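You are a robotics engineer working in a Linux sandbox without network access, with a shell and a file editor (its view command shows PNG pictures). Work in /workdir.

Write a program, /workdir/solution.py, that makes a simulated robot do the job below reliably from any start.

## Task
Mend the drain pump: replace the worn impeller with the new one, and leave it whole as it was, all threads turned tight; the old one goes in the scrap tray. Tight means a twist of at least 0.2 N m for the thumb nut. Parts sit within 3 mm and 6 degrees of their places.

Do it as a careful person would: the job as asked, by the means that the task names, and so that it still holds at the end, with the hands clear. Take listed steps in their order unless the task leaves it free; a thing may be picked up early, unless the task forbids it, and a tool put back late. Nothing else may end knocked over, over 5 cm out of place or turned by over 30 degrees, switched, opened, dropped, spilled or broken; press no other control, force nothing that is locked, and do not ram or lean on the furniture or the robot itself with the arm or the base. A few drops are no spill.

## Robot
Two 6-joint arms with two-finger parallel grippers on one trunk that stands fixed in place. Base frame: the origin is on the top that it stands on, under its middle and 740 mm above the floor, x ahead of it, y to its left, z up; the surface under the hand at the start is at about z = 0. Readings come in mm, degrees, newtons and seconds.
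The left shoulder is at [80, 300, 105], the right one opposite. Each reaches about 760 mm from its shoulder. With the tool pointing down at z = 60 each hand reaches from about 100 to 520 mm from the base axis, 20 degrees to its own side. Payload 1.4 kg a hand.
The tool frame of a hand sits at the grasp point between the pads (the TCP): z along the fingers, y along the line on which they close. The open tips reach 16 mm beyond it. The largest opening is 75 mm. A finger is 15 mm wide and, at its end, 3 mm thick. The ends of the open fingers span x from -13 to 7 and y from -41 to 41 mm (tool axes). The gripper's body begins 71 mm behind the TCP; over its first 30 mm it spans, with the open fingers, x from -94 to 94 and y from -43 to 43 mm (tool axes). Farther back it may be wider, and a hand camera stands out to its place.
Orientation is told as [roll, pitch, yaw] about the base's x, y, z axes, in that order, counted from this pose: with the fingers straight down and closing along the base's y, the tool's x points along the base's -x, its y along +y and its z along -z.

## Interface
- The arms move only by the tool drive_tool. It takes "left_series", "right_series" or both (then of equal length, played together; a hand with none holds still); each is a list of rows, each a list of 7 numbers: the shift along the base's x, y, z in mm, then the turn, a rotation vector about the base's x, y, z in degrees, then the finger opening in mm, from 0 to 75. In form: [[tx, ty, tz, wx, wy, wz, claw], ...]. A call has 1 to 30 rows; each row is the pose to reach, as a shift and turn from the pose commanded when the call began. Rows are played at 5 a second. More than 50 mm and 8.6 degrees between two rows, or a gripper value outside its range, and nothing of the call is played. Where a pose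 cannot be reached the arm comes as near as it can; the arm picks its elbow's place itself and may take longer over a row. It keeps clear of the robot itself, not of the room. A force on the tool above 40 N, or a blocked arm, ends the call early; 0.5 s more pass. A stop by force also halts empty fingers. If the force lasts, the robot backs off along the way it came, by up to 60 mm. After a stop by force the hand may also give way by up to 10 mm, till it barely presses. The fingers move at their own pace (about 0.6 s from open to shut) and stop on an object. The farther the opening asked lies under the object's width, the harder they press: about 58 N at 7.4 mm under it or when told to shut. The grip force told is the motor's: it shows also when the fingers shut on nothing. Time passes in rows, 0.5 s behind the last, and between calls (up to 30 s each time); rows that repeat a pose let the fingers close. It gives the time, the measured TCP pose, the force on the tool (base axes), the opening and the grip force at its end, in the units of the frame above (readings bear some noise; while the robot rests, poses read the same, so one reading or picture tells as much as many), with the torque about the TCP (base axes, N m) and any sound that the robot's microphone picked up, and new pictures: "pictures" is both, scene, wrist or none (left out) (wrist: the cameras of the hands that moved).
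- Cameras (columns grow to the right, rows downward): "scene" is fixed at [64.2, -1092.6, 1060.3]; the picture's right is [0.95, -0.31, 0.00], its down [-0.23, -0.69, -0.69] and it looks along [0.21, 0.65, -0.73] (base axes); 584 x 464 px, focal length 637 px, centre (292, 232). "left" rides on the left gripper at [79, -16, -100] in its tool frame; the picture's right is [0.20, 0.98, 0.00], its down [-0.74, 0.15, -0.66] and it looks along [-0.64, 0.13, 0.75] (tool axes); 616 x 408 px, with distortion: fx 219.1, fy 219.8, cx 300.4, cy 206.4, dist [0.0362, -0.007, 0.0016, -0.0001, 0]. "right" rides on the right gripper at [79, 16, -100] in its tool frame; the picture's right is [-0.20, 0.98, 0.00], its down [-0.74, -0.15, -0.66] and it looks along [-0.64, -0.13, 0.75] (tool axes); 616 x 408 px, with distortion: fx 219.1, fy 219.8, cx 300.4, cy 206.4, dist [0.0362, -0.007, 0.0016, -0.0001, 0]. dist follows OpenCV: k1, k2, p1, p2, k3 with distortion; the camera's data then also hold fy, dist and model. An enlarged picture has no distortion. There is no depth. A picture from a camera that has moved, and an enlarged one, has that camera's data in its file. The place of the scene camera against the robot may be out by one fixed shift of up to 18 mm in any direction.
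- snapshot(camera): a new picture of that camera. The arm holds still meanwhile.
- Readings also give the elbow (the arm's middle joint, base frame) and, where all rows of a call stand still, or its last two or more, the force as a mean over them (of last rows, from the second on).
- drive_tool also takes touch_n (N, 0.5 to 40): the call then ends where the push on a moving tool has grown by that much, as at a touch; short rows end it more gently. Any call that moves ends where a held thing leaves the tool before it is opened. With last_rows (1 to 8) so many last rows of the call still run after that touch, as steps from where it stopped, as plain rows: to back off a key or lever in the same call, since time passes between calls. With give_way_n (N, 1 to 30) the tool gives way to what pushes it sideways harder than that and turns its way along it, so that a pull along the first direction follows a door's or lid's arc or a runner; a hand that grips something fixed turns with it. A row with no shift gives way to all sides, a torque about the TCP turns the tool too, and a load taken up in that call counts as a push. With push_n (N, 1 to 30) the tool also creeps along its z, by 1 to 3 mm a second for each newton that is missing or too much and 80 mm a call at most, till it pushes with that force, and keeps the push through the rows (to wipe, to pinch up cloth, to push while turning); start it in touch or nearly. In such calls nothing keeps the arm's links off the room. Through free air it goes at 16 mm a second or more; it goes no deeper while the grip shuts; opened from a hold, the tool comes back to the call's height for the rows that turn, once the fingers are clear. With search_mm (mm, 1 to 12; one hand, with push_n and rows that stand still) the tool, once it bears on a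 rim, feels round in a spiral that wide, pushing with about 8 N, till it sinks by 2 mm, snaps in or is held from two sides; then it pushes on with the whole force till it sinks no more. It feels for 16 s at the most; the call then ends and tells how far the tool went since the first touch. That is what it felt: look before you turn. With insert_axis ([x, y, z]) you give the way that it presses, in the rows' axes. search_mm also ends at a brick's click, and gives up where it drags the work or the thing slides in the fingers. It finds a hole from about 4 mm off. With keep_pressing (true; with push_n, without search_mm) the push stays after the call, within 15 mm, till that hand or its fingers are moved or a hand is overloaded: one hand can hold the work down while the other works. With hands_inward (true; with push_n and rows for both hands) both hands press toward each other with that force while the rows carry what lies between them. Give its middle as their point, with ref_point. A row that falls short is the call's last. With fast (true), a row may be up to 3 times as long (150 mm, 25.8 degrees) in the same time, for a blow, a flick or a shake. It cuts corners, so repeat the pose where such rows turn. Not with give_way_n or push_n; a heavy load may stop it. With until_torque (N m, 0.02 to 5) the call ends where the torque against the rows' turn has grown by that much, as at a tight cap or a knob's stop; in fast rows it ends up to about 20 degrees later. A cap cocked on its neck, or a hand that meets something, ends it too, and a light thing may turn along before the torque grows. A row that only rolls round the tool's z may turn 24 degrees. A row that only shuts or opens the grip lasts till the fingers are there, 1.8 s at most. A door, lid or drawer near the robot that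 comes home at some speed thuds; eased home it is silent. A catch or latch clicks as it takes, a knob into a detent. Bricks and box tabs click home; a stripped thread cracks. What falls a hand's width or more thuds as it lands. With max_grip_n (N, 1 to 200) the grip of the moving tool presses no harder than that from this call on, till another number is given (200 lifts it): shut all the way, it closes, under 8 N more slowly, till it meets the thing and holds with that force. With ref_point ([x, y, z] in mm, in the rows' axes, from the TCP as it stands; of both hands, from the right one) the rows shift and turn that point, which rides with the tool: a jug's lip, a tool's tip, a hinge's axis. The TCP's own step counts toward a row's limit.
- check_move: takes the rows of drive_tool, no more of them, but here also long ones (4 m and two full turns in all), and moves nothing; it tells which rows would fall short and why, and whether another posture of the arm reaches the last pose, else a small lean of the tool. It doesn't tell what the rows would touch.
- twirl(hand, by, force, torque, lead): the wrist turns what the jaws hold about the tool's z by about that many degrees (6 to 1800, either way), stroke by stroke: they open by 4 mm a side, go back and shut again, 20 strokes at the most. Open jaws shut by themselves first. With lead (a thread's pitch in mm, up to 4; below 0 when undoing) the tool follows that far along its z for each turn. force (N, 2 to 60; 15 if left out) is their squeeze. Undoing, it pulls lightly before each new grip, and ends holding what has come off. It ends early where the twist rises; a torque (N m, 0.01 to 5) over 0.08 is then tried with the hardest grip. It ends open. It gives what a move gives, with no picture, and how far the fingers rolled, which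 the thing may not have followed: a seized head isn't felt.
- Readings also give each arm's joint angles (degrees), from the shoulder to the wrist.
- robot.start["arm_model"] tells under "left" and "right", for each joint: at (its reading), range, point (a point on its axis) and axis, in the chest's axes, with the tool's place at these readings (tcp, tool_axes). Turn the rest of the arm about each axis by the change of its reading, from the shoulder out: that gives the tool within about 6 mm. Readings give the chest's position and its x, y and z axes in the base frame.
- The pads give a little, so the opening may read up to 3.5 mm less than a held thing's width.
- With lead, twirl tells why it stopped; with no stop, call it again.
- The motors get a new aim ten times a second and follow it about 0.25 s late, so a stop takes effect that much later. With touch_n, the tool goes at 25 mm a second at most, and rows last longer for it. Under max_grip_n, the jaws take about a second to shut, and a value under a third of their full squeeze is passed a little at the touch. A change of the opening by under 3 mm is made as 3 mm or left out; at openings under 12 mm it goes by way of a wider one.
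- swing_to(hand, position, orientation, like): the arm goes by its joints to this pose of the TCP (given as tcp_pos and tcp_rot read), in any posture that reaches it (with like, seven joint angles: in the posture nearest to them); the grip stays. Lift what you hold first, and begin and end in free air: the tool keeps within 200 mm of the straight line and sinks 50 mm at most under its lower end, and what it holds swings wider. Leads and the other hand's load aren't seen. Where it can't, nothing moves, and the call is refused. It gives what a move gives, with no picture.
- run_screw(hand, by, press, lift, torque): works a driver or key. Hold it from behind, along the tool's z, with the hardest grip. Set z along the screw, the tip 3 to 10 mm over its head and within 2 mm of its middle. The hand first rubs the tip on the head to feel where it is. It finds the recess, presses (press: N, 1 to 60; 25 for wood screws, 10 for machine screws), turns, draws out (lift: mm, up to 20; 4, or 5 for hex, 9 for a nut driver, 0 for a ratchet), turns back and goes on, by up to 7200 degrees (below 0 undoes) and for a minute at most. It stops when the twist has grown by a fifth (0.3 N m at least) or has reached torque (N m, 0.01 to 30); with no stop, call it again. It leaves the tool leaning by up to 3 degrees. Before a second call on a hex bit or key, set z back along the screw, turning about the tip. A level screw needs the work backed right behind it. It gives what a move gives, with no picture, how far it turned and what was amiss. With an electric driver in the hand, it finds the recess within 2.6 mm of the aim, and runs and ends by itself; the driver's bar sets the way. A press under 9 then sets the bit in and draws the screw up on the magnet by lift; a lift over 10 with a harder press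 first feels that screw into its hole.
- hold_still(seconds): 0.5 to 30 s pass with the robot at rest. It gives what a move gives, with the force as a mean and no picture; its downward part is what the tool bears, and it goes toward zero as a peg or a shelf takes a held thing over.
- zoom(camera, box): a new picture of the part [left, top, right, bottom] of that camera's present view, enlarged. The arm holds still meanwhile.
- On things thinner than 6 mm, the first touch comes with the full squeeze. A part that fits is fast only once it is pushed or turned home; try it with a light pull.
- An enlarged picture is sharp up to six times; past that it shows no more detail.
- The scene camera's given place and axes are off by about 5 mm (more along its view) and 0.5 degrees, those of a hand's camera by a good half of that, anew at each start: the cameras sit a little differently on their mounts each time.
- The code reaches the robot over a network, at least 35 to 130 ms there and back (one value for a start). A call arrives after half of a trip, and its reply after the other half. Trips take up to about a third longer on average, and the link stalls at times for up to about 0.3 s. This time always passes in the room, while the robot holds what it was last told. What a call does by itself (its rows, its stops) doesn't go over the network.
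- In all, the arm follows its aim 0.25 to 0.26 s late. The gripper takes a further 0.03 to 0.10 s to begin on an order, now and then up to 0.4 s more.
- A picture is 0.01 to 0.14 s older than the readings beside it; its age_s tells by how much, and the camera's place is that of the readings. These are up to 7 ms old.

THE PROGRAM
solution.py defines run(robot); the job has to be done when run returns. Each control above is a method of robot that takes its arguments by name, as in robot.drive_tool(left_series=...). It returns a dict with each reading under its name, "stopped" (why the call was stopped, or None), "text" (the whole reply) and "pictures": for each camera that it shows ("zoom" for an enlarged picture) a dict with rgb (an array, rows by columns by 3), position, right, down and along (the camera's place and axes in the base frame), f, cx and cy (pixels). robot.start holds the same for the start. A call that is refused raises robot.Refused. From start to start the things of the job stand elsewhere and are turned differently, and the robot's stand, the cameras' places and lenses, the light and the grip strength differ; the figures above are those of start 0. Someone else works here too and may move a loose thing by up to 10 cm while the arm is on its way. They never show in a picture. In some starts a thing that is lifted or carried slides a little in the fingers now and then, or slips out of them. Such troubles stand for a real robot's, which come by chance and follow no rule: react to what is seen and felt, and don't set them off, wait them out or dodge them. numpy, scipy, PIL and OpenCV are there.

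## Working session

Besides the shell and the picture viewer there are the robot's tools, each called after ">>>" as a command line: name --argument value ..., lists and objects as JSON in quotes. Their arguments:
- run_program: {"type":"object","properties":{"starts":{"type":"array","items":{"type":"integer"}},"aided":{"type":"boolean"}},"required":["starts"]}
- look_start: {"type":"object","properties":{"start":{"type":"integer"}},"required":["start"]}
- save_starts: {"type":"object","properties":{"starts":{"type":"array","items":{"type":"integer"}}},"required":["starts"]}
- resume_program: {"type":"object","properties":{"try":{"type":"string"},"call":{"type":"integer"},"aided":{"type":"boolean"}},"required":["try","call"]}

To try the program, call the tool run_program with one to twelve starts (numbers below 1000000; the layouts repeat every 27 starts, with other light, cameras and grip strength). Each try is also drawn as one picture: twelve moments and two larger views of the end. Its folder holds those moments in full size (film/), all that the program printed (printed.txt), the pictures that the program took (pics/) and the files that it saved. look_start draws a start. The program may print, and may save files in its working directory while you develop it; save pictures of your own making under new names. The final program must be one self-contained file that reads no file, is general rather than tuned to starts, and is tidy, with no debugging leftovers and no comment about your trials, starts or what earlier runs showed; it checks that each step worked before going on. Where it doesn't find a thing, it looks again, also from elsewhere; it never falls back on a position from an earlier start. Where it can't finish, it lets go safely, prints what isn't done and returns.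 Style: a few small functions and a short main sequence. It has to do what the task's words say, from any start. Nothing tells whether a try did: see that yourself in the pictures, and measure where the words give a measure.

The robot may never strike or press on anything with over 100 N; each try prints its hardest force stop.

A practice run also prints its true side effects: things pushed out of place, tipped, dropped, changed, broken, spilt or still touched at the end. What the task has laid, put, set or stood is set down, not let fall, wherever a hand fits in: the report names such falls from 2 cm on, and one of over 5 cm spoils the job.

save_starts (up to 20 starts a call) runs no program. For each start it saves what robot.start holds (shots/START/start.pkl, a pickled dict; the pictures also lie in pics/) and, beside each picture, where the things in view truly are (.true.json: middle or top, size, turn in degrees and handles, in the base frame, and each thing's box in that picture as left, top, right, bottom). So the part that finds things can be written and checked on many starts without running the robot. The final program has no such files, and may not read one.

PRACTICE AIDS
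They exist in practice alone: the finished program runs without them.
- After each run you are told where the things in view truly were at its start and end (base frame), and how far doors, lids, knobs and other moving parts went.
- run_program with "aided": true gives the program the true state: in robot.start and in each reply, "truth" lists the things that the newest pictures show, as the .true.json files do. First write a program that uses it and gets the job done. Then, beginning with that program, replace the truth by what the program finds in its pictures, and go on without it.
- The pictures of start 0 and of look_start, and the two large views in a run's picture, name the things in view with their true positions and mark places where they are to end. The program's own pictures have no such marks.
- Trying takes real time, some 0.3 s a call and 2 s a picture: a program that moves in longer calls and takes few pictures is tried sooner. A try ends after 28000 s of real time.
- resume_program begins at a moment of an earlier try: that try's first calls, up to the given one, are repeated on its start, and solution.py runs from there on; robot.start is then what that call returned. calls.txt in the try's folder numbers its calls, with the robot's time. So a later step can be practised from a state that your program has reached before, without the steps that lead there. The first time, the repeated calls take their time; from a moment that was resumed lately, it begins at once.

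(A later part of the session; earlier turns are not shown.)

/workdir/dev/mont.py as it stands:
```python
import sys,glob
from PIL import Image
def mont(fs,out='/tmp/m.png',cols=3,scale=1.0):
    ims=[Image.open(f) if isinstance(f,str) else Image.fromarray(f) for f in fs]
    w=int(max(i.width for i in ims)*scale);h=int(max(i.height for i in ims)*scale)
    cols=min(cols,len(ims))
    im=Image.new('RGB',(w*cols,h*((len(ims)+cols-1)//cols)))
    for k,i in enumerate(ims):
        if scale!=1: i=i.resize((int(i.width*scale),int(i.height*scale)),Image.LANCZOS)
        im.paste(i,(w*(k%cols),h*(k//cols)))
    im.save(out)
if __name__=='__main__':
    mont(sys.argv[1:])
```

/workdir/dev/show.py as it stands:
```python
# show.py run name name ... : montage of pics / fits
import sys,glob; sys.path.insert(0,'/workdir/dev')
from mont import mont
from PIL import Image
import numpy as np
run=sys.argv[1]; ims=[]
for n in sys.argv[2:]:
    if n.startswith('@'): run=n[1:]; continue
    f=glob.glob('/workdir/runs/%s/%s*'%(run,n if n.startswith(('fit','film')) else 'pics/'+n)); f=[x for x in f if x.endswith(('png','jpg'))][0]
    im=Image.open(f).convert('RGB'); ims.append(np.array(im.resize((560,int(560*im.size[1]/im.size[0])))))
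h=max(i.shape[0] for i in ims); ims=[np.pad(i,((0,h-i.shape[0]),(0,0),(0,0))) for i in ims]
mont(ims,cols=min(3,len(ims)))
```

```bash
cd /workdir; for d in runs/040_*; do echo "== $d"; grep -E '^(STEP|TROUBLE|  !!| tumble)' $d/log.txt | awk '/^STEP/{s=$0;next}{print s" -> "$0}' | cut -c1-220; done
```

```text
== runs/040_start140
STEP park thumb nut call 48 182 ->   !! 136 227.0 r 19 [ 423.2 -440.2  179.1] lag [ 44.2  32.  104.1] F [0.4 0.2 0.2] T [ 0 -1 -4] gap 22.8 0.2  heard: thud | stopped in row 12 (right hand): the held thing left the tool;
STEP park thumb nut call 48 182 -> TROUBLE the right arm stopped (stopped in row 12 (right hand): the held thing left the tool; the commanded pose is now the measured one)
STEP park cover call 293 928 -> TROUBLE something lies where the cover was to go
STEP mount thumb nut call 426 1130 -> TROUBLE the thumb nut is not where it should be
STEP mount thumb nut call 567 1452 -> TROUBLE the thumb nut is not where it should be
STEP mount thumb nut call 691 1761 -> TROUBLE the thumb nut is not where it should be
STEP mount thumb nut call 721 1798 ->  tumble 169.54 right 90.09 90.09 [-36.6  32.1 100.3  52.1 125.8  82.3] [ 319.7 -561.9   13. ]
STEP mount thumb nut call 721 1798 -> TROUBLE the thumb nut is not where it should be
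STEP mount thumb nut call 753 1842 -> TROUBLE the thumb nut is not where it should be
STEP mount thumb nut call 786 1888 ->  tumble 172.1 right 90.1 90.1 [-36.6  32.3 100.   52.5 125.7  81.9] [ 319.7 -561.9   13. ]
STEP mount thumb nut call 786 1888 -> TROUBLE the thumb nut is not where it should be
STEP mount thumb nut call 817 1928 ->  tumble 174.12 right 90.09 90.09 [-36.7  31.7 101.   51.4 125.8  83. ] [ 319.7 -561.9   13. ]
STEP mount thumb nut call 817 1928 -> TROUBLE the thumb nut is not where it should be
STEP mount thumb nut call 826 1940 ->  tumble 192.8 right 179.77 108.12 [-35.7  37.5  93.7  56.1 125.3  77.4] [ 319.2 -562.3   16.9]
STEP mount thumb nut call 826 1940 -> TROUBLE the thumb nut is the other way round
STEP mount thumb nut call 831 1945 -> TROUBLE the thumb nut is not where it should be
STEP mount thumb nut call 863 1993 -> TROUBLE the thumb nut is not where it should be
STEP mount thumb nut call 896 2037 -> TROUBLE the thumb nut is not where it should be
STEP mount thumb nut call 929 2081 ->  tumble 172.92 right 90.09 90.09 [-36.7  31.9 100.7  51.7 125.8  82.7] [ 319.7 -561.9   13. ]
STEP mount thumb nut call 929 2081 -> TROUBLE the thumb nut is not where it should be
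== runs/040_start141
== runs/040_start144
STEP park thumb nut call 168 593 ->   !! 228 448.0 r 7 [ 287.7 -238.9   47.6] lag [ 1.4 -3.7  9.2] F [ 0.4 -0.8  2.7] T [-10   7   7] gap 20.0 0.0  stopped in row 4 (right hand): the held thing left the tool; the command
STEP park thumb nut call 168 593 -> TROUBLE the right arm stopped (stopped in row 4 (right hand): the held thing left the tool; the commanded pose is now the measured one)
STEP mount thumb nut call 627 1689 -> TROUBLE the thumb nut is not where it should be
STEP mount thumb nut call 636 1701 ->  tumble 156.08 right 178.65 109.35 [  8.9 -15.  150.    9.   87.8   3.1] [ 329.1 -367.3   17.2]
STEP mount thumb nut call 636 1701 ->  tumble 37.32 right 93.62 21.62 [-27.8  -7.5 137.8  33.1 122.4 -60.8] [ 254.2 -415.4    1.3]
== runs/040_start145
== runs/040_start147
STEP mount thumb nut call 529 1387 -> TROUBLE the hand does not come to rest where it should
STEP mount thumb nut call 553 1417 -> TROUBLE the right arm stopped (row 1 steps farther than a row can; nothing moved)
== runs/040_start148
STEP mount new impeller call 299 879 -> TROUBLE the new impeller is not where it should be
STEP mount thumb nut call 523 1347 -> TROUBLE the thumb nut is not where it should be
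== runs/040_start151
STEP mount thumb nut call 517 1303 -> TROUBLE the thumb nut is not where it should be
STEP mount thumb nut call 522 1308 -> TROUBLE the thumb nut is not where it should be
STEP mount thumb nut call 527 1312 -> TROUBLE the thumb nut is not where it should be
STEP mount thumb nut call 532 1317 -> TROUBLE the thumb nut is not where it should be
STEP mount thumb nut call 537 1321 -> TROUBLE the thumb nut is not where it should be
STEP mount thumb nut call 542 1326 -> TROUBLE the thumb nut is not where it should be
STEP mount thumb nut call 547 1330 -> TROUBLE the thumb nut is not where it should be
STEP mount thumb nut call 702 1693 -> TROUBLE the thumb nut is not where it should be
STEP mount thumb nut call 735 1733 -> TROUBLE the thumb nut is not where it should be
STEP mount thumb nut call 740 1738 -> TROUBLE the thumb nut is not where it should be
STEP mount thumb nut call 752 1751 -> TROUBLE the thumb nut is not where it should be
STEP mount thumb nut call 757 1756 -> TROUBLE the thumb nut is not where it should be
STEP mount thumb nut call 769 1769 -> TROUBLE the thumb nut is not where it should be
STEP mount thumb nut call 774 1774 -> TROUBLE the thumb nut is not where it should be
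STEP mount thumb nut call 786 1788 -> TROUBLE the thumb nut is not where it should be
STEP mount thumb nut call 791 1793 -> TROUBLE the thumb nut is not where it should be
== runs/040_start154
STEP park cover call 252 780 -> TROUBLE something lies where the cover was to go
== runs/040_start156
== runs/040_start158
== runs/040_start159
== runs/040_start161
STEP mount new impeller call 274 857 -> TROUBLE the new impeller is not where it should be
```

```bash
cd /workdir; awk '/STEP mount thumb nut call 517/{p=1} p{print} /STEP mount thumb nut call 532/{if(p) exit}' runs/040_start151/log.txt | cut -c1-175 | head -40; echo ......; awk '/STEP mount thumb nut call 547/{p=1} p{print}' runs/040_start151/log.txt | cut -c1-175 | head -24; echo .....; awk '/STEP mount thumb nut call 735/{p=1} p{print} /STEP mount thumb nut call 757/{if(p) exit}' runs/040_start151/log.txt | cut -c1-175 | head -40
```

```text
STEP mount thumb nut call 517 1303
 plan thumb nut 355.13 left
TROUBLE the thumb nut is not where it should be
    . 518 828.6 r 1 [216.1 -14.3 141.4] lag [-0.2 -0.3  0.2] F [-1.8 -2.7 -2.2] T [ 2 -2  1] gap 50.5 0.1  
    . 519 829.4 r 1 [215.7 -16.  187.5] lag [-0.  -1.   1.3] F [-0.4 -1.3 -3.3] T [ 5 -2  5] gap 50.5 0.0 True 
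    . 520 830.2 r 0 [215.8 -15.6 187.2] lag [ 0.1 -0.6  1. ] F [-1.8 -3.6 -3.3] T [1 1 7] gap 50.5 0.1 sync 
   candidate [ 70. -90.   0.] 0.75
   spot 146 thumb nut 0.92 [ 68.8 -89.1   7.2] [ 0.3  1.1 -0.3] (81, -87, 9, -28, 0)
STEP mount thumb nut call 522 1308
 plan thumb nut 289.58 right
TROUBLE the thumb nut is not where it should be
    . 523 832.6 r 1 [214.2 -15.8 188.1] lag [-1.5 -0.8  1.9] F [ 0.1 -0.2 -1.5] T [3 1 3] gap 62.6 0.2  
    . 524 833.4 r 1 [215.2 -17.1 232. ] lag [ 0.1 -0.9  1. ] F [ 2.   0.1 -0.5] T [-7  8  5] gap 62.6 0.0 True 
    . 525 834.2 r 0 [215.2 -16.7 231.9] lag [ 0.1 -0.5  0.9] F [1.  1.9 2.4] T [-2  0 -1] gap 62.6 0.0 sync 
   candidate [ 65. -90.   0.] 0.78
   spot 147 thumb nut 0.84 [ 66.3 -89.2   5.4] [-0.   1.1  0.9] (81, -87, 9, -28, 0)
STEP mount thumb nut call 527 1312
 plan thumb nut 335.0 right
TROUBLE the thumb nut is not where it should be
    . 528 836.6 r 1 [215.4 -16.1 232.5] lag [0.3 0.1 1.5] F [-0.8 -1.1 -2. ] T [-3  4 -6] gap 74.5 0.0  
    . 529 837.7 r 1 [215.2 -17.7 276.5] lag [ 0.6 -0.5  0.8] F [3.2 1.3 3.3] T [-2  4  9] gap 74.5 0.1  
    . 530 838.5 r 0 [215.1 -17.4 276.3] lag [ 0.5 -0.2  0.6] F [ 1.  -0.3  0.4] T [-2  3  3] gap 74.5 0.0 sync 
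   candidate [ 65. -90.   0.] 0.81
   spot 148 thumb nut 0.85 [ 64.6 -89.3   5.2] [-0.2  0.8 -0.5] (81, -87, 9, -28, 0)
STEP mount thumb nut call 532 1317
......
STEP mount thumb nut call 547 1330
 plan thumb nut 548.18 right
TROUBLE the thumb nut is not where it should be
    . 548 851.5 r 1 [213.2 -21.5 413.2] lag [-0.  -1.7  4.4] F [-0.7 -1.6 -6.6] T [0 1 0] gap 74.5 0.0  
    . 549 852.5 r 1 [213.8 -21.9 454.7] lag [ 1.  -1.4  1.9] F [2.5 0.  5.2] T [-10   6   9] gap 74.5 0.1 True 
    . 550 853.3 r 0 [213.7 -20.8 453.3] lag [ 0.9 -0.3  0.5] F [-0.7 -3.1 -7.1] T [  7 -14   1] gap 74.5 0.0 sync 
   candidate [185.  15.   0.] 0.65
   spot 152 thumb nut 0.33 [188.9  20.   21.1] [179.7   0.9  -3.5] (217, -5, 99, 9, 0)
 travel right level 210 [ 270.  -296.9  200. ] [  0.8 -15.1  97.6  82.6  90.   -0. ]
    . 553 860.5 r 30 [ 268.8 -291.2  224.2] lag [ 3.1  5.8 16. ] F [1.5 1.1 1.6] T [ 2 -5  4] gap 74.5 0.1  
    . 554 861.5 r 2 [ 265.7 -297.3  208.9] lag [-0.  -0.3  0.7] F [2.4 0.9 2.4] T [-2  5  4] gap 74.5 0.1  
   candidate [ 395. -140.    0.] 0.7
   spot 153 thumb nut 0.85 [ 396.3 -140.1    0.8] [ 0.7 -0.1 -0.5] (392, -145, 9, -68, 0)
STEP mount thumb nut call 556 1341
 plan thumb nut 5.96 right
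 travel right level 210 [ 396.3 -140.2   58.8] [25.2 22.1 90.3 57.2 91.4 -4.1]
    . 557 866.5 r 16 [ 392.5 -141.4   68.1] lag [-0.7  0.7  0.8] F [-0.5 -1.5  2.3] T [-8  1 -1] gap 41.5 0.0  
   see 154 thumb nut 0.88 [ 389.3 -142.4   -1.7] [ 0.9  0.8 -0.2] (392, -145, 9, -68, 0)
  miss [ -6.1  -3.1 -33.3] 0.82 [0. 0. 0. 0. 0. 0.]
    . 559 868.7 r 7 [ 385.8 -144.5   33.5] lag [-0.7  0.  -1.3] F [-0.8 -1.6  0.3] T [-4 -2  3] gap 41.5 0.1  
   see 155 thumb nut 0.93 [ 390.2 -143.1   -1.8] [ 1.7  1.3 -0.1] (392, -145, 9, -68, 0)
  miss [ 1.8 -0.8  1.3] 1.02 [-0.5 -0.1 -2.1  1.7  0.4 -0.6]
    . 561 870.9 r 7 [ 388.2 -145.1   37.4] lag [0.6 0.4 2.6] F [ 0.8 -1.   1.9] T [-3  1  5] gap 41.5 0.0  
   see 156 thumb nut 0.96 [ 389.4 -142.9   -1. ] [ 2.1  1.6 -0.8] (392, -145, 9, -68, 0)
.....
STEP mount thumb nut call 735 1733
 plan thumb nut 252.02 right
TROUBLE the thumb nut is not where it should be
    . 736 1116.5 l 1 [189.6 142.6 206.8] lag [-2.6  0.2 -1.4] F [-0.8  1.8 -3.1] T [-3  0 -6] gap 49.6 0.1  
    . 737 1117.3 l 1 [189.6 143.3 252.9] lag [-1.9 -0.   0.5] F [-1.   2.2 -5.4] T [-6 -2  1] gap 49.6 0.0 True 
    . 738 1118.1 l 0 [189.9 143.7 253.2] lag [-1.6  0.4  0.8] F [ 0.4 -0.2  2.2] T [ 2  4 -6] gap 49.6 0.0 sync 
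   candidate [ 70. -60.   0.] 0.62
   spot 208 thumb nut 0.76 [ 68.5 -71.6  -6.4] [-0.   0.7 -0.9] (81, -87, 9, -28, 0)
STEP mount thumb nut call 740 1738
 plan thumb nut 328.31 right
TROUBLE the thumb nut is not where it should be
    . 741 1120.6 l 1 [189.1 143.8 253.4] lag [-2.4  0.5  1. ] F [ 1.2  0.  -1.8] T [-2 -3 -4] gap 61.5 0.1  
    . 742 1121.4 l 1 [186.3 144.2 297. ] lag [-4.4 -0.1  0.7] F [ 1.2  2.2 -4.1] T [ -2   0 -10] gap 61.5 0.1 True 
    . 743 1122.2 l 0 [189.5 143.9 295.6] lag [-1.2 -0.4 -0.7] F [-0.9 -1.3 -0.5] T [ 2 -2 -2] gap 61.5 0.0 sync 
   candidate [ 200. -175.    0.] 0.42
   spot 209 thumb nut 0.43 [ 196.9 -160.1   10.8] [ -86.2   85.  -147.2] (188, -98, 99, 3, 0)
 travel left level 210 [270.  297.3 200. ] [ -0.7 -15.1  97.6  82.6  90.   -0. ]
    . 746 1125.8 l 12 [265.7 298.  207.2] lag [-0.   0.6 -1. ] F [ 2.7 -1.8  4. ] T [0 6 7] gap 61.5 0.2  
 travel left level 210 [257.3 228.2 200. ] [-20.  -15.1  97.6  82.6  90.    0. ]
    . 748 1128.1 l 7 [253.6 230.4 207.2] lag [ 0.3  0.8 -1. ] F [1.4 1.3 1.7] T [-3  6 -5] gap 61.5 0.0  
 travel left level 90 [195.  139.1 200. ] [-50.  -15.1  97.6  82.6  90.   -0. ]
    . 750 1130.6 l 9 [190.8 144.6 205.1] lag [-1.4  2.2 -3.1] F [-0.8  3.3 -3.2] T [-4  5 -3] gap 61.5 0.0  
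   candidate [ 70. -65.   0.] 0.76
   spot 210 thumb nut 0.78 [ 70.7 -74.8  -4.1] [-0.3  1.   1.6] (81, -87, 9, -28, 0)
STEP mount thumb nut call 752 1751
 plan thumb nut 258.01 right
TROUBLE the thumb nut is not where it should be
    . 753 1132.8 l 1 [190.4 143.8 205.4] lag [-1.8  1.4 -2.8] F [-0.8  1.4 -1.3] T [2 2 0] gap 73.6 0.0  
    . 754 1133.6 l 1 [190.1 143.9 253.5] lag [-1.4  0.6  1.1] F [ 0.3  4.2 -5.6] T [-9 -2 -9] gap 73.6 0.1 True 
    . 755 1134.4 l 0 [190.5 144.2 253.5] lag [-1.   0.9  1.1] F [-0.4 -0.1  1.7] T [ 1  1 -4] gap 73.6 0.0 sync 
   candidate [ 75. -60.   0.] 0.59
   spot 211 thumb nut 0.78 [ 69.2 -71.6  -6.8] [-0.1  0.7  0.1] (81, -87, 9, -28, 0)
STEP mount thumb nut call 757 1756
```

```bash
cd /workdir; awk '/STEP mount thumb nut call 691/{p=1} p{print} /STEP mount thumb nut call 786/{if(p) exit}' runs/040_start140/log.txt | grep -v "^    \. " | cut -c1-175 | head -60; echo ....; awk '/STEP mount thumb nut call 817/{p=1} p{print} /STEP mount thumb nut call 863/{if(p) exit}' runs/040_start140/log.txt | cut -c1-175 | head -30
```

```text
STEP mount thumb nut call 691 1761
 plan thumb nut 5.27 right
 travel right level 160 [ 331.6 -439.7   59.7] [-27.5   8.2 107.9  54.1  88.8   6.9]
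   see 221 thumb nut 0.0 [ 331.6 -439.7    1.7] [  0.   -0.1 100.6] (439, -407, 12, -1, 161)
TROUBLE the thumb nut is not where it should be
   candidate [ 430. -410.    0.] 0.38
   spot 222 thumb nut 0.63 [ 448.  -412.4   14.8] [  94.2   85.1 -117.4] (439, -407, 12, -1, 161)
 travel right level 90 [ 136.3 -495.7  200. ] [-68.7 -15.1  97.6  82.6  90.    0. ]
   candidate [ 435. -425.    0.] 0.4
   spot 223 thumb nut 0.07 [ 435.6 -408.    19.6] [180.    0.    0.2] (439, -407, 12, -1, 161)
 travel right level 90 [ 257.3 -228.2  200. ] [ 20.  -15.1  97.6  82.6  90.   -0. ]
   candidate [ 425. -410.    0.] 0.31
   spot 224 thumb nut 0.49 [ 441.4 -398.7   11.6] [ 91.2  85.  -60.6] (439, -407, 12, -1, 161)
 travel right level 90 [ 195.  -139.1  200. ] [ 50.  -15.1  97.6  82.6  90.    0. ]
   candidate [ 570. -270.    0.] 0.38
   spot 225 thumb nut 0.26 [ 566.7 -287.7    9. ] [-86.6  85.    1.3] (511, -328, 99, -139, 0)
   candidate [-10. 350.   0.] 0.3
   spot 226 thumb nut 0.12 [-18.4 349.5  22.7] [ 178.4   90.  -154.2] (442, -260, 99, -168, 0)
 travel right level 90 [ 136.3 -495.7  200. ] [-68.7 -15.1  97.6  82.6  90.    0. ]
 travel left level 90 [270.  296.9 200. ] [ -0.8 -15.1  97.6  82.6  90.   -0. ]
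 travel left level 90 [257.3 228.2 200. ] [-20.  -15.1  97.6  82.6  90.    0. ]
 travel left level 90 [195.  139.1 200. ] [-50.  -15.1  97.6  82.6  90.   -0. ]
 travel left level 90 [270.  296.9 200. ] [ -0.8 -15.1  97.6  82.6  90.   -0. ]
   candidate [ 430. -410.    0.] 0.56
   spot 227 thumb nut 0.71 [ 424.5 -416.9   16.8] [-176.7   89.9 -117. ] (439, -407, 12, -1, 161)
STEP mount thumb nut call 721 1798
 tumble 169.54 right 90.09 90.09 [-36.6  32.1 100.3  52.1 125.8  82.3] [ 319.7 -561.9   13. ]
 travel right level 150 [ 430.9 -406.1   61.8] [-36.6  28.1  95.4  61.  125.8  82.3]
   see 228 thumb nut 0.33 [ 448.3 -396.7   26.1] [-89.3  85.  150.2] (439, -407, 12, -1, 161)
TROUBLE the thumb nut is not where it should be
   see 229 pump 0.89 [ 458.8 -314.2    3.1] [  -0.6    0.1 -106.1] (456, -314, 51, -105, 0)
   see 229 thumb nut 0.14 [ 419.6 -353.4   96.2] [  -0.6   -0.2 -136.1] (439, -407, 12, -1, 161)
   see 229 thumb nut 0.09 [ 419.4 -353.2   98.6] [  -0.6   -0.2 -136.1] (439, -407, 12, -1, 161)
   candidate [ 435. -415.    0.] 0.35
   spot 230 thumb nut 0.61 [ 439.4 -407.1   21.5] [-179.9    0.2   -1.4] (439, -407, 12, -1, 161)
 travel right level 150 [ 136.3 -495.7  200. ] [-68.7 -15.1  97.6  82.6  90.    0. ]
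   candidate [ 430. -420.    0.] 0.36
   spot 231 thumb nut 0.47 [ 442.5 -414.3   23.5] [-179.7    0.1   -0.6] (439, -407, 12, -1, 161)
 travel right level 90 [ 257.3 -228.2  200. ] [ 20.  -15.1  97.6  82.6  90.   -0. ]
   candidate [ 425. -410.    0.] 0.31
   spot 232 thumb nut 0.46 [ 441.6 -398.5   11.6] [-172.1   89.9   37.3] (439, -407, 12, -1, 161)
 travel right level 90 [ 195.  -139.1  200. ] [ 50.  -15.1  97.6  82.6  90.    0. ]
   candidate [ 570. -270.    0.] 0.37
   spot 233 thumb nut 0.27 [ 574.8 -284.    20.7] [-80.6  84.9   6.9] (511, -328, 99, -139, 0)
   candidate [ -5. 350.   0.] 0.3
   spot 234 thumb nut 0.12 [ -2.1 357.7  13.9] [-0.1 -0.  -0.1] (442, -260, 99, -168, 0)
 travel right level 90 [ 136.3 -495.7  200. ] [-68.7 -15.1  97.6  82.6  90.    0. ]
 travel left level 90 [270.  296.9 200. ] [ -0.8 -15.1  97.6  82.6  90.   -0. ]
 travel left level 90 [257.3 228.2 200. ] [-20.  -15.1  97.6  82.6  90.    0. ]
 travel left level 90 [195.  139.1 200. ] [-50.  -15.1  97.6  82.6  90.   -0. ]
 travel left level 90 [270.  296.9 200. ] [ -0.8 -15.1  97.6  82.6  90.   -0. ]
   candidate [ 430. -410.    0.] 0.56
   spot 235 thumb nut 0.72 [ 430.7 -406.3    4.3] [ 0.3 -0.  -0.3] (439, -407, 12, -1, 161)
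STEP mount thumb nut call 753 1842
 plan thumb nut 67.17 right
 travel right level 150 [ 430.7 -406.4   62.4] [-29.   23.7  92.1  63.2 132.2 -88.3]
   see 236 thumb nut 0.44 [ 432.9 -414.3    7.1] [ 0.2 -0.1 -0.3] (439, -407, 12, -1, 161)
TROUBLE the thumb nut is not where it should be
   see 237 pump 0.71 [ 458.  -312.7    2.1] [  -0.8    0.6 -105.9] (456, -314, 51, -105, 0)
   see 237 thumb nut 0.03 [ 418.7 -352.9   95. ] [  -1.     0.1 -135.9] (439, -407, 12, -1, 161)
....
STEP mount thumb nut call 817 1928
 tumble 174.12 right 90.09 90.09 [-36.7  31.7 101.   51.4 125.8  83. ] [ 319.7 -561.9   13. ]
    . 818 1207.8 r 7 [ 133.2 -492.1  206. ] lag [-1.5 -0.4 -2.2] F [ 1.7 -2.1  3.6] T [ 4 -1 -4] gap 53.1 0.1 True 
 travel right level 150 [ 430.8 -406.    61.8] [-36.7  27.7  96.1  60.4 125.8  83. ]
    . 819 1212.2 r 19 [ 427.4 -409.7   68.9] lag [-1.5 -0.6 -1.3] F [-0.5 -1.4  2.4] T [1 5 2] gap 41.2 0.1  
   see 252 thumb nut 0.26 [ 435.  -416.9   13.4] [-89.9  85.  -31.3] (439, -407, 12, -1, 161)
TROUBLE the thumb nut is not where it should be
    . 821 1213.4 r 1 [ 427.6 -408.4   68.8] lag [-1.3  0.7 -1.4] F [ 0.  -0.7  1.2] T [-1 -2  1] gap 53.1 0.0  
    . 822 1214.1 r 1 [ 426.3 -407.3  112.5] lag [-2.6  1.8 -2.7] F [-0.9  0.1 -2.3] T [-8 -9  5] gap 53.1 0.0 True 
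    . 823 1214.9 r 0 [ 426.4 -408.1  112.1] lag [-2.5  1.  -3.1] F [-1.   0.6 -1.3] T [-2  6  1] gap 53.1 0.0 sync 
   see 253 pump 0.9 [ 459.5 -314.1    3. ] [  -0.5    0.1 -106.2] (456, -314, 51, -105, 0)
   see 253 thumb nut 0.17 [ 420.1 -353.1   96.1] [  -0.5   -0.2 -136.2] (439, -407, 12, -1, 161)
   see 253 thumb nut 0.15 [ 420.1 -352.9   99.4] [  -0.5   -0.2 -136.2] (439, -407, 12, -1, 161)
   candidate [ 425. -410.    0.] 0.35
   spot 254 thumb nut 0.65 [ 440.  -406.8   20.1] [-179.8    0.1    1. ] (439, -407, 12, -1, 161)
STEP mount thumb nut call 826 1940
 tumble 192.8 right 179.77 108.12 [-35.7  37.5  93.7  56.1 125.3  77.4] [ 319.2 -562.3   16.9]
 travel right level 150 [ 439.9 -406.8   52.5] [-35.7  33.6  89.1  64.6 125.3  77.4]
    . 827 1220.0 r 10 [ 439.6 -409.4   62.6] lag [1.2 0.7 1.6] F [-1.9  0.1  1.8] T [4 4 3] gap 41.2 0.2  
   see 255 thumb nut 0.58 [ 440.2 -406.5   -4. ] [-0.1 -0.5 -4. ] (439, -407, 12, -1, 161)
TROUBLE the thumb nut is the other way round
    . 829 1221.2 r 1 [ 438.8 -408.9   60.3] lag [ 0.4  1.2 -0.7] F [-1.6  0.8  0.6] T [-1 -4  1] gap 53.1 0.0  
    . 830 1222.0 r 1 [ 437.4 -406.9  102.3] lag [-1.   3.2 -3.7] F [-2.6  2.  -3.1] T [  2 -11  -3] gap 53.1 0.0 True 
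    . 831 1222.7 r 0 [ 437.4 -408.6  104. ] lag [-1.   1.5 -2. ] F [-1.6  2.7 -1.3] T [-1  0 -4] gap 53.1 0.1 sync 
STEP mount thumb nut call 831 1945
 plan thumb nut 79.79 right
 travel right level 160 [ 440.1 -406.5   54.1] [ -28.1   31.8   81.9   73.9  131.4 -102.2]
    . 832 1229.9 r 30 [ 411.6 -411.6  154. ] lag [-26.    2.   94.6] F [ 3.5 -3.4  2. ] T [-3  5 -7] gap 41.2 0.1  
    . 833 1232.7 r 11 [ 438.9 -412.8   59.6] lag [1.3 0.8 0.2] F [ 1.5 -1.8  1.8] T [4 0 3] gap 41.2 0.0  
   see 256 thumb nut 0.47 [ 439.  -405.4    0.1] [-0. -0. -4.] (439, -407, 12, -1, 161)
```

```bash
cd /workdir; awk '/STEP mount thumb nut call 529/{p=1} p{print} /row 1 steps/{if(p) exit}' runs/040_start147/log.txt | cut -c1-175 | head -70; cat dev/maps.py
```

```text
STEP mount thumb nut call 529 1387
 plan thumb nut 16.4 right
 travel right level 170 [130.9  55.6  62.4] [  72.8   26.4   84.3   79.1  114.6 -111.4]
    . 530 854.1 r 21 [138.3  53.6  69.6] lag [ 1.6 -2.3  0. ] F [ 0.3 -2.1  1.6] T [-2  8  4] gap 41.4 0.0  
   see 160 thumb nut 0.7 [158.8  45.4  -0.5] [ 1.2  0.9 97.3] (142, 67, 9, -43, 0)
  miss [ 26.5  -7.7 -34.8] 5.44 [ 0.4 -4.5  2.7  0.8  0.4  1.4]
    . 532 856.8 r 8 [166.4  40.3  36.1] lag [ 1.1 -0.1  1.2] F [-0.4 -1.6  1.4] T [-4  1 -1] gap 41.4 0.1  
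   see 161 thumb nut 0.86 [157.4  46.4   2.6] [ 1.9  1.8 97. ] (142, 67, 9, -43, 0)
  miss [-2.8  7.1  1.6] 6.79 [ 2.2 -3.1  2.5  0.2 -0.2  5.9]
    . 534 859.3 r 8 [164.7  40.7  38. ] lag [ 0.7 -1.4 -0. ] F [-0.6 -2.9  0.4] T [-3 -5  1] gap 41.4 0.1  
   see 162 thumb nut 0.87 [156.6  46.3   3.2] [ 2.4  2.3 96.9] (142, 67, 9, -43, 0)
  miss [-1.7  6.9  0.3] 7.02 [ 2.8 -3.1  2.3 -1.7  1.4  8. ]
    . 536 861.8 r 8 [163.   42.6  38.3] lag [-0.4  0.4 -0.3] F [-1.  -1.   1.3] T [-7 -8  1] gap 41.4 0.1  
   see 163 thumb nut 0.92 [157.   46.    3.4] [ 2.5  2.6 96.9] (142, 67, 9, -43, 0)
  miss [0.5 4.8 0.1] 7.09 [ 1.9 -3.9  3.1 -2.1  2.1  8.3]
    . 538 864.3 r 8 [164.1  41.8  38.9] lag [ 0.3 -0.3  0.1] F [-1.6 -2.4  1.4] T [-4 -3  4] gap 41.4 0.0  
   see 164 thumb nut 0.92 [156.6  45.9   3.2] [ 2.7  2.6 96.8] (142, 67, 9, -43, 0)
  miss [-1.   5.5 -0.7] 7.34 [ 2.8 -1.9  0.5  0.2  1.1  8.3]
    . 540 866.8 r 8 [163.4  42.7  39.3] lag [-0.1  0.7  0.7] F [ 0.3 -2.2  0. ] T [-1 -5  6] gap 41.4 0.1  
   see 165 thumb nut 0.89 [156.5  46.    3.3] [ 2.6  2.6 96.8] (142, 67, 9, -43, 0)
  miss [-0.4  4.8 -1. ] 7.18 [ 1.6 -0.9  0.7  1.   2.6  7.8]
    . 542 869.3 r 8 [164.1  42.6  38.4] lag [ 0.7  0.5 -0.3] F [ 0.  -0.3  1.1] T [-8 -4  1] gap 41.4 0.1  
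   see 166 thumb nut 0.93 [157.   46.    3.6] [ 3.   3.1 96.6] (142, 67, 9, -43, 0)
  miss [-0.5  4.9  0.1] 7.14 [ 2.8 -2.7  2.8  0.1  1.2  7.5]
    . 544 871.8 r 8 [164.3  42.4  40. ] lag [0.4 0.1 1. ] F [0.  0.7 1.6] T [-5 -3  3] gap 41.4 0.1  
   see 167 thumb nut 0.93 [156.4  46.    3.7] [ 3.   3.3 96.4] (142, 67, 9, -43, 0)
  miss [-1.2  5.2 -1.4] 6.96 [ 3.5 -1.7  2.9 -0.3  0.6  8. ]
    . 546 874.3 r 8 [163.5  42.1  38.9] lag [ 0.1 -0.5 -0.1] F [ 0.6 -0.7  1.1] T [-8 -5  2] gap 41.4 0.0  
   see 168 thumb nut 0.93 [156.4  46.1   3.7] [ 3.   3.1 96.5] (142, 67, 9, -43, 0)
  miss [-0.5  5.7 -0.2] 6.99 [ 3.5 -0.9  1.7  0.3  1.2  8.2]
    . 548 876.8 r 8 [163.2  42.4  39.6] lag [-0.1 -0.2  0.5] F [ 0.5 -0.2  2. ] T [-5 -4  4] gap 41.4 0.0  
   see 169 thumb nut 0.93 [156.3  45.7   3.5] [ 3.2  3.5 96.3] (142, 67, 9, -43, 0)
  miss [-0.3  5.  -1.2] 6.64 [ 2.9 -0.1  1.4  0.2  2.6  8.1]
    . 550 879.3 r 8 [162.2  42.7  37.4] lag [-1.1  0.3 -1.4] F [-0.7 -2.   1.8] T [-5 -8  0] gap 41.4 0.0  
TROUBLE the hand does not come to rest where it should
    . 551 880.7 r 1 [161.6  41.1  34.7] lag [-1.7 -1.3 -4.1] F [-0.4 -0.3  0.5] T [ 2 -7 -1] gap 53.5 0.2  
    . 552 881.6 r 1 [171.5  69.   76.1] lag [-2.4 -0.2 -2.7] F [ 0.6 -0.2 -3. ] T [ 4 -7 -3] gap 53.5 0.1 True 
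    . 553 882.5 r 0 [172.4  68.6  76.2] lag [-1.5 -0.6 -2.6] F [-1.8 -5.3 -1.9] T [6 2 1] gap 53.5 0.1 sync 
STEP mount thumb nut call 553 1417
 plan thumb nut 11.24 right
 travel right level 90 [156.9  46.6  61.5] [  71.4   25.9   84.5   77.3  109.2 -100.4]
TROUBLE the right arm stopped (row 1 steps farther than a row can; nothing moved)
exec(open('/workdir/dev/lib.py').read())
def survey_views(run):
    d='/workdir/runs/%s/'%run
    cell=load_cell(None,sorted(glob.glob(d+'cell*.pkl'))[0])
    fs=[f for f in sorted(glob.glob(d+'pics/*.png')) if 'zoom' not in f and not os.path.basename(f).startswith('000')][:5]
    return cell,[Overview(load(f),[c for c in cell.hands+[cell.scene] if c.name in f][0].correction) for f in fs]
def top(v,mask=None):
    im=on_cells(v,v.rgb).copy()
    if mask is not None: im[mask]=(im[mask]*.6+np.array([100,0,100])).astype(np.uint8)
    return cv2.resize(im[::-1,::-1],None,fx=2,fy=2,interpolation=cv2.INTER_NEAREST)
if __name__=='__main__':
    cell,vs=survey_views(sys.argv[1])
    ims=[top(v,v.bare_cells()) for v in vs]+[top(vs[-1],cell.bare)]
    mont(ims,cols=3)
```

```bash
cd /workdir; python3 dev/show.py 040_start140 fit222 fit227 fit228 fit236 fit254 fit255; grep -n -B12 -A22 "held thing left" runs/040_start140/log.txt | cut -c1-175 | head -60
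```

```text
207-  lift 0.3
208-    . 129 214.8 r 1 [ 506.8 -335.3  118.5] lag [-1.6 -1.9 -4. ] F [ 7.2 -1.3  2.7] T [-10  19  -2] gap 25.4 27.2  
209-    . 130 217.1 r 8 [ 509.7 -325.1  119.5] lag [ 0.8  0.7 -0.8] F [9.7 0.4 4.1] T [ 1  2 -3] gap 38.3 0.0 True 
210-   see 50 pump 0.87 [ 459.9 -311.6   -0. ] [   0.2    0.6 -105.9] (457, -315, 51, -105, 0)
211-   see 50 thumb nut 0.91 [ 513.2 -327.9   96.4] [  0.6  -0.2 -15.9] (511, -329, 105, -112, 0)
212-  stroke 6.26 [ 0.5  1.  -2.3] 0.03 [(457, -315, 51, -105, 0)] (511, -329, 105, -112, 0) 462
213-    . 132 218.6 r 2 [ 509.2 -324.5  118.4] lag [-0.5 -0.9 -1.4] F [-2.6 -1.8  1.2] T [11 -5 -6] gap 25.1 21.8  
214-    . 133 220.8 r 8 [ 508.3 -332.7  121.3] lag [-1.  -1.5 -0.7] F [-1.  -0.2 -0.3] T [-7  6 -2] gap 25.4 21.6 True 
215-    . 134 221.9 r 3 [ 508.5 -333.2  131.6] lag [-0.8 -2.   0.2] F [-7.   1.5 -3.6] T [-7 -3 -6] gap 25.4 22.2  
216-  lift 10.3
217-    . 135 223.6 r 5 [ 509.3 -331.9  141.7] lag [ 0.2 -0.7 -6.6] F [10.8 -0.8  4.4] T [ -6   7 -11] gap 25.4 22.2  
218- travel right level 170 [ 383.5 -474.    67.2] [-28.7  12.5 101.9  46.4  92.3  -5.5]
219:  !! 136 227.0 r 19 [ 423.2 -440.2  179.1] lag [ 44.2  32.  104.1] F [0.4 0.2 0.2] T [ 0 -1 -4] gap 22.8 0.2  heard: thud | stopped in row 12 (right hand): the held thing 
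220:TROUBLE the right arm stopped (stopped in row 12 (right hand): the held thing left the tool; the commanded pose is now the measured one)
221-    . 137 228.3 r 1 [ 423.1 -441.2  177.4] lag [-0.1 -1.  -1.7] F [ 0.8 -0.3  2.4] T [7 3 5] gap 44.9 0.1  
222-    . 138 229.1 r 1 [ 421.9 -440.7  226.5] lag [-1.2 -0.5  2.5] F [-5.   3.5 -4.6] T [-3 -7  0] gap 44.9 0.0 True 
223-    . 139 229.9 r 0 [ 423.7 -439.9  225.4] lag [0.6 0.3 1.4] F [1.4 0.4 2. ] T [0 0 0] gap 44.9 0.0 sync 
224-   candidate [ 510. -190.    0.] 0.5
225-   spot 51 thumb nut 0.22 [ 507.7 -185.1   20. ] [178.4  89.4 145.1] (442, -261, 99, -105, 0)
226-   candidate [ 445. -405.    0.] 0.45
227-   spot 52 thumb nut 0.37 [ 452.5 -407.8   12.2] [-174.5   89.7  -20.9] (439, -406, 13, -4, 159)
228- travel right level 90 [ 136.3 -495.7  200. ] [-68.7 -15.1  97.6  82.6  90.    0. ]
229-    . 143 234.7 r 17 [ 134.4 -493.5  208.9] lag [-0.3 -1.8  0.7] F [ 2.1 -0.1  0.7] T [ 1 -3  2] gap 44.9 0.0  
230-   candidate [ 435. -425.    0.] 0.35
231-   spot 53 thumb nut 0.13 [ 436.  -411.4   12.7] [  2.6  89.9 -87.8] (439, -406, 13, -4, 159)
232- travel right level 90 [ 257.3 -228.2  200. ] [ 20.  -15.1  97.6  82.6  90.   -0. ]
233-    . 146 239.1 r 17 [ 255.7 -230.5  208. ] lag [ 2.4 -0.9 -0.2] F [-2.8 -2.4 -4.6] T [-1  2  4] gap 44.9 0.1  
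234-   candidate [ 425. -410.    0.] 0.33
235-   spot 54 thumb nut 0.47 [ 443.  -413.5    7.7] [-90.9  85.1  32. ] (439, -406, 13, -4, 159)
236- travel right level 90 [ 195.  -139.1  200. ] [ 50.  -15.1  97.6  82.6  90.    0. ]
237-    . 149 242.1 r 10 [ 194.3 -142.1  208.6] lag [2.1 0.3 0.4] F [ 0.4 -0.3 -1.1] T [-4  3  2] gap 44.9 0.1  
238-   candidate [ 565. -275.    0.] 0.38
239-   spot 55 thumb nut 0.35 [ 568.8 -282.4   23.3] [-179.9   -0.1   -0.4] (442, -261, 99, -105, 0)
240- travel right level 90 [ 136.3 -495.7  200. ] [-68.7 -15.1  97.6  82.6  90.    0. ]
241-    . 152 247.5 r 22 [ 132.9 -493.7  207.5] lag [-1.8 -2.  -0.7] F [1.6 0.6 0.7] T [ 2  5 -9] gap 44.9 0.0  
242-    . 153 249.4 r 7 [ 147.8 -533.   370.8] lag [-3.3  0.7 -0.4] F [1.1 0.3 2.8] T [ 8  8 -2] gap 44.9 0.0 True 
```

View /tmp/m.png

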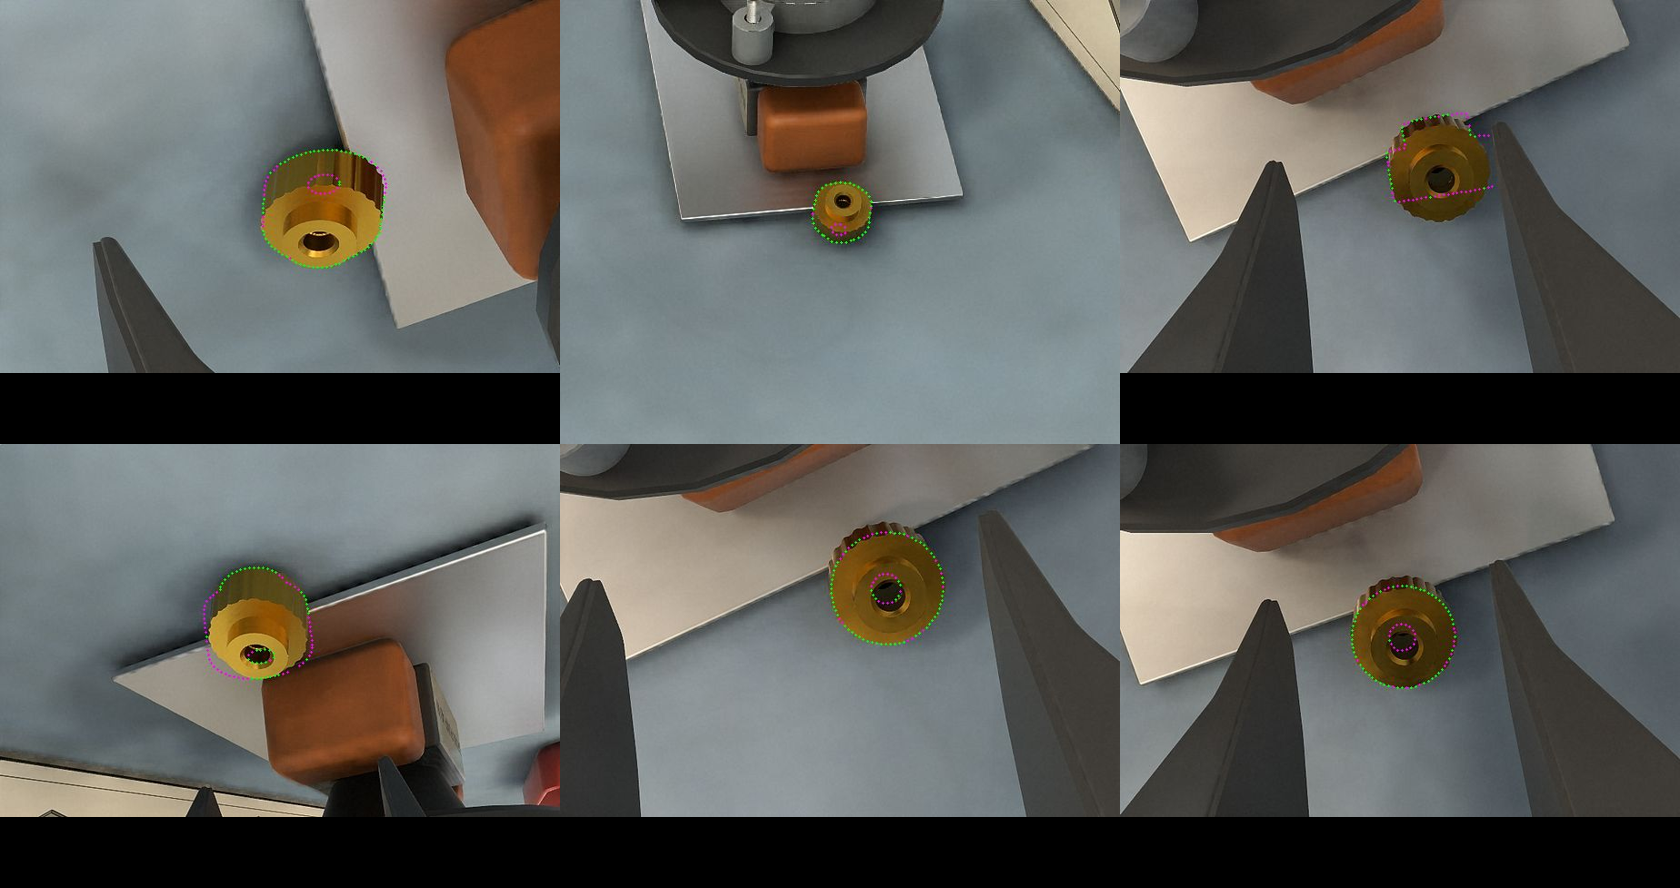

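```bash
cd /workdir; for d in runs/0[234]*_*; do [ -f $d/log.txt ] && awk -v d=$d '/^STEP/{s=$0} /  lift /{t=last} /^    \./{last=$3} /held thing left/&&/!!/{print d, s, "| lifted",t,"| at",$3,$6,$7,$8,$9, ($0~/thud/?"thud":"")}' $d/log.txt; done | cut -c1-200; grep -n "TROUBLE\|STEP mount thumb" runs/037_start79/log.txt | head; grep -c "thud" runs/037_start79/log.txt
```

```text
runs/025_start19 STEP park thumb nut call 116 545 | lifted 347.2 | at 349.3 [ 283.8 -148.9 142.9] 
runs/025_start5 STEP park thumb nut call 340 1424 | lifted 368.3 | at 748.2 [ 429.3 -357. 116.1] 
runs/025_start5 STEP park thumb nut call 366 1516 | lifted 368.3 | at 773.5 [ 428. -356.2 113.1] 
runs/025_start5 STEP park thumb nut call 380 1550 | lifted 368.3 | at 799.4 [ 423.6 -354.5 112.3] 
runs/025_start5 STEP park thumb nut call 394 1590 | lifted 368.3 | at 821.6 [ 427.5 -371.4 115. 
runs/028_start5 STEP park thumb nut call 276 1045 | lifted 633.0 | at 636.2 [ 390.9 -313.6 176.8] 
runs/031_start32 STEP drop thumb nut call 99 384 | lifted 212.5 | at 214.2 [ 360.8 -464.8 97.9] 
runs/031_start32 STEP drop thumb nut call 140 452 | lifted 230.0 | at 259.3 [ 348.4 -460.5 37.2] 
runs/032_start8 STEP park thumb nut call 100 261 | lifted 146.2 | at 276.6 [ 311.5 -343.5 119.3] 
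runs/033_start68 STEP park thumb nut call 42 215 | lifted 191.8 | at 195.2 [ 408.1 -357.3 176.3] 
runs/033_start68 STEP mount thumb nut call 608 1310 | lifted 885.1 | at 1033.5 [ 366.3 -260.2 111.5] 
runs/033_start68 STEP mount thumb nut call 721 1576 | lifted 885.1 | at 1065.4 [ 368.4 -260.9 112.1] 
runs/033_start68 STEP mount thumb nut call 745 1620 | lifted 885.1 | at 1094.8 [ 368.1 -260.8 111.3] 
runs/033_start68 STEP mount thumb nut call 847 1776 | lifted 1214.5 | at 1384.9 [ 324.1 -352.9 111.6] 
runs/033_start76 STEP park thumb nut call 148 487 | lifted 393.4 | at 401.6 [ 262.8 -440.1 71.8] 
runs/040_start140 STEP park thumb nut call 48 182 | lifted 221.9 | at 227.0 [ 423.2 -440.2 179.1] thud
runs/040_start144 STEP park thumb nut call 168 593 | lifted 437.3 | at 448.0 [ 287.7 -238.9 47.6] 
154:TROUBLE the thumb nut is the other way round
424:TROUBLE the scrap tray is not where it should be
568:STEP mount thumb nut call 366 970
573:TROUBLE the thumb nut is not where it should be
589:STEP mount thumb nut call 380 991
825:STEP mount thumb nut call 511 1337
830:TROUBLE the thumb nut is not where it should be
844:STEP mount thumb nut call 524 1356
849:TROUBLE the thumb nut is not where it should be
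855:STEP mount thumb nut call 531 1364
0
```

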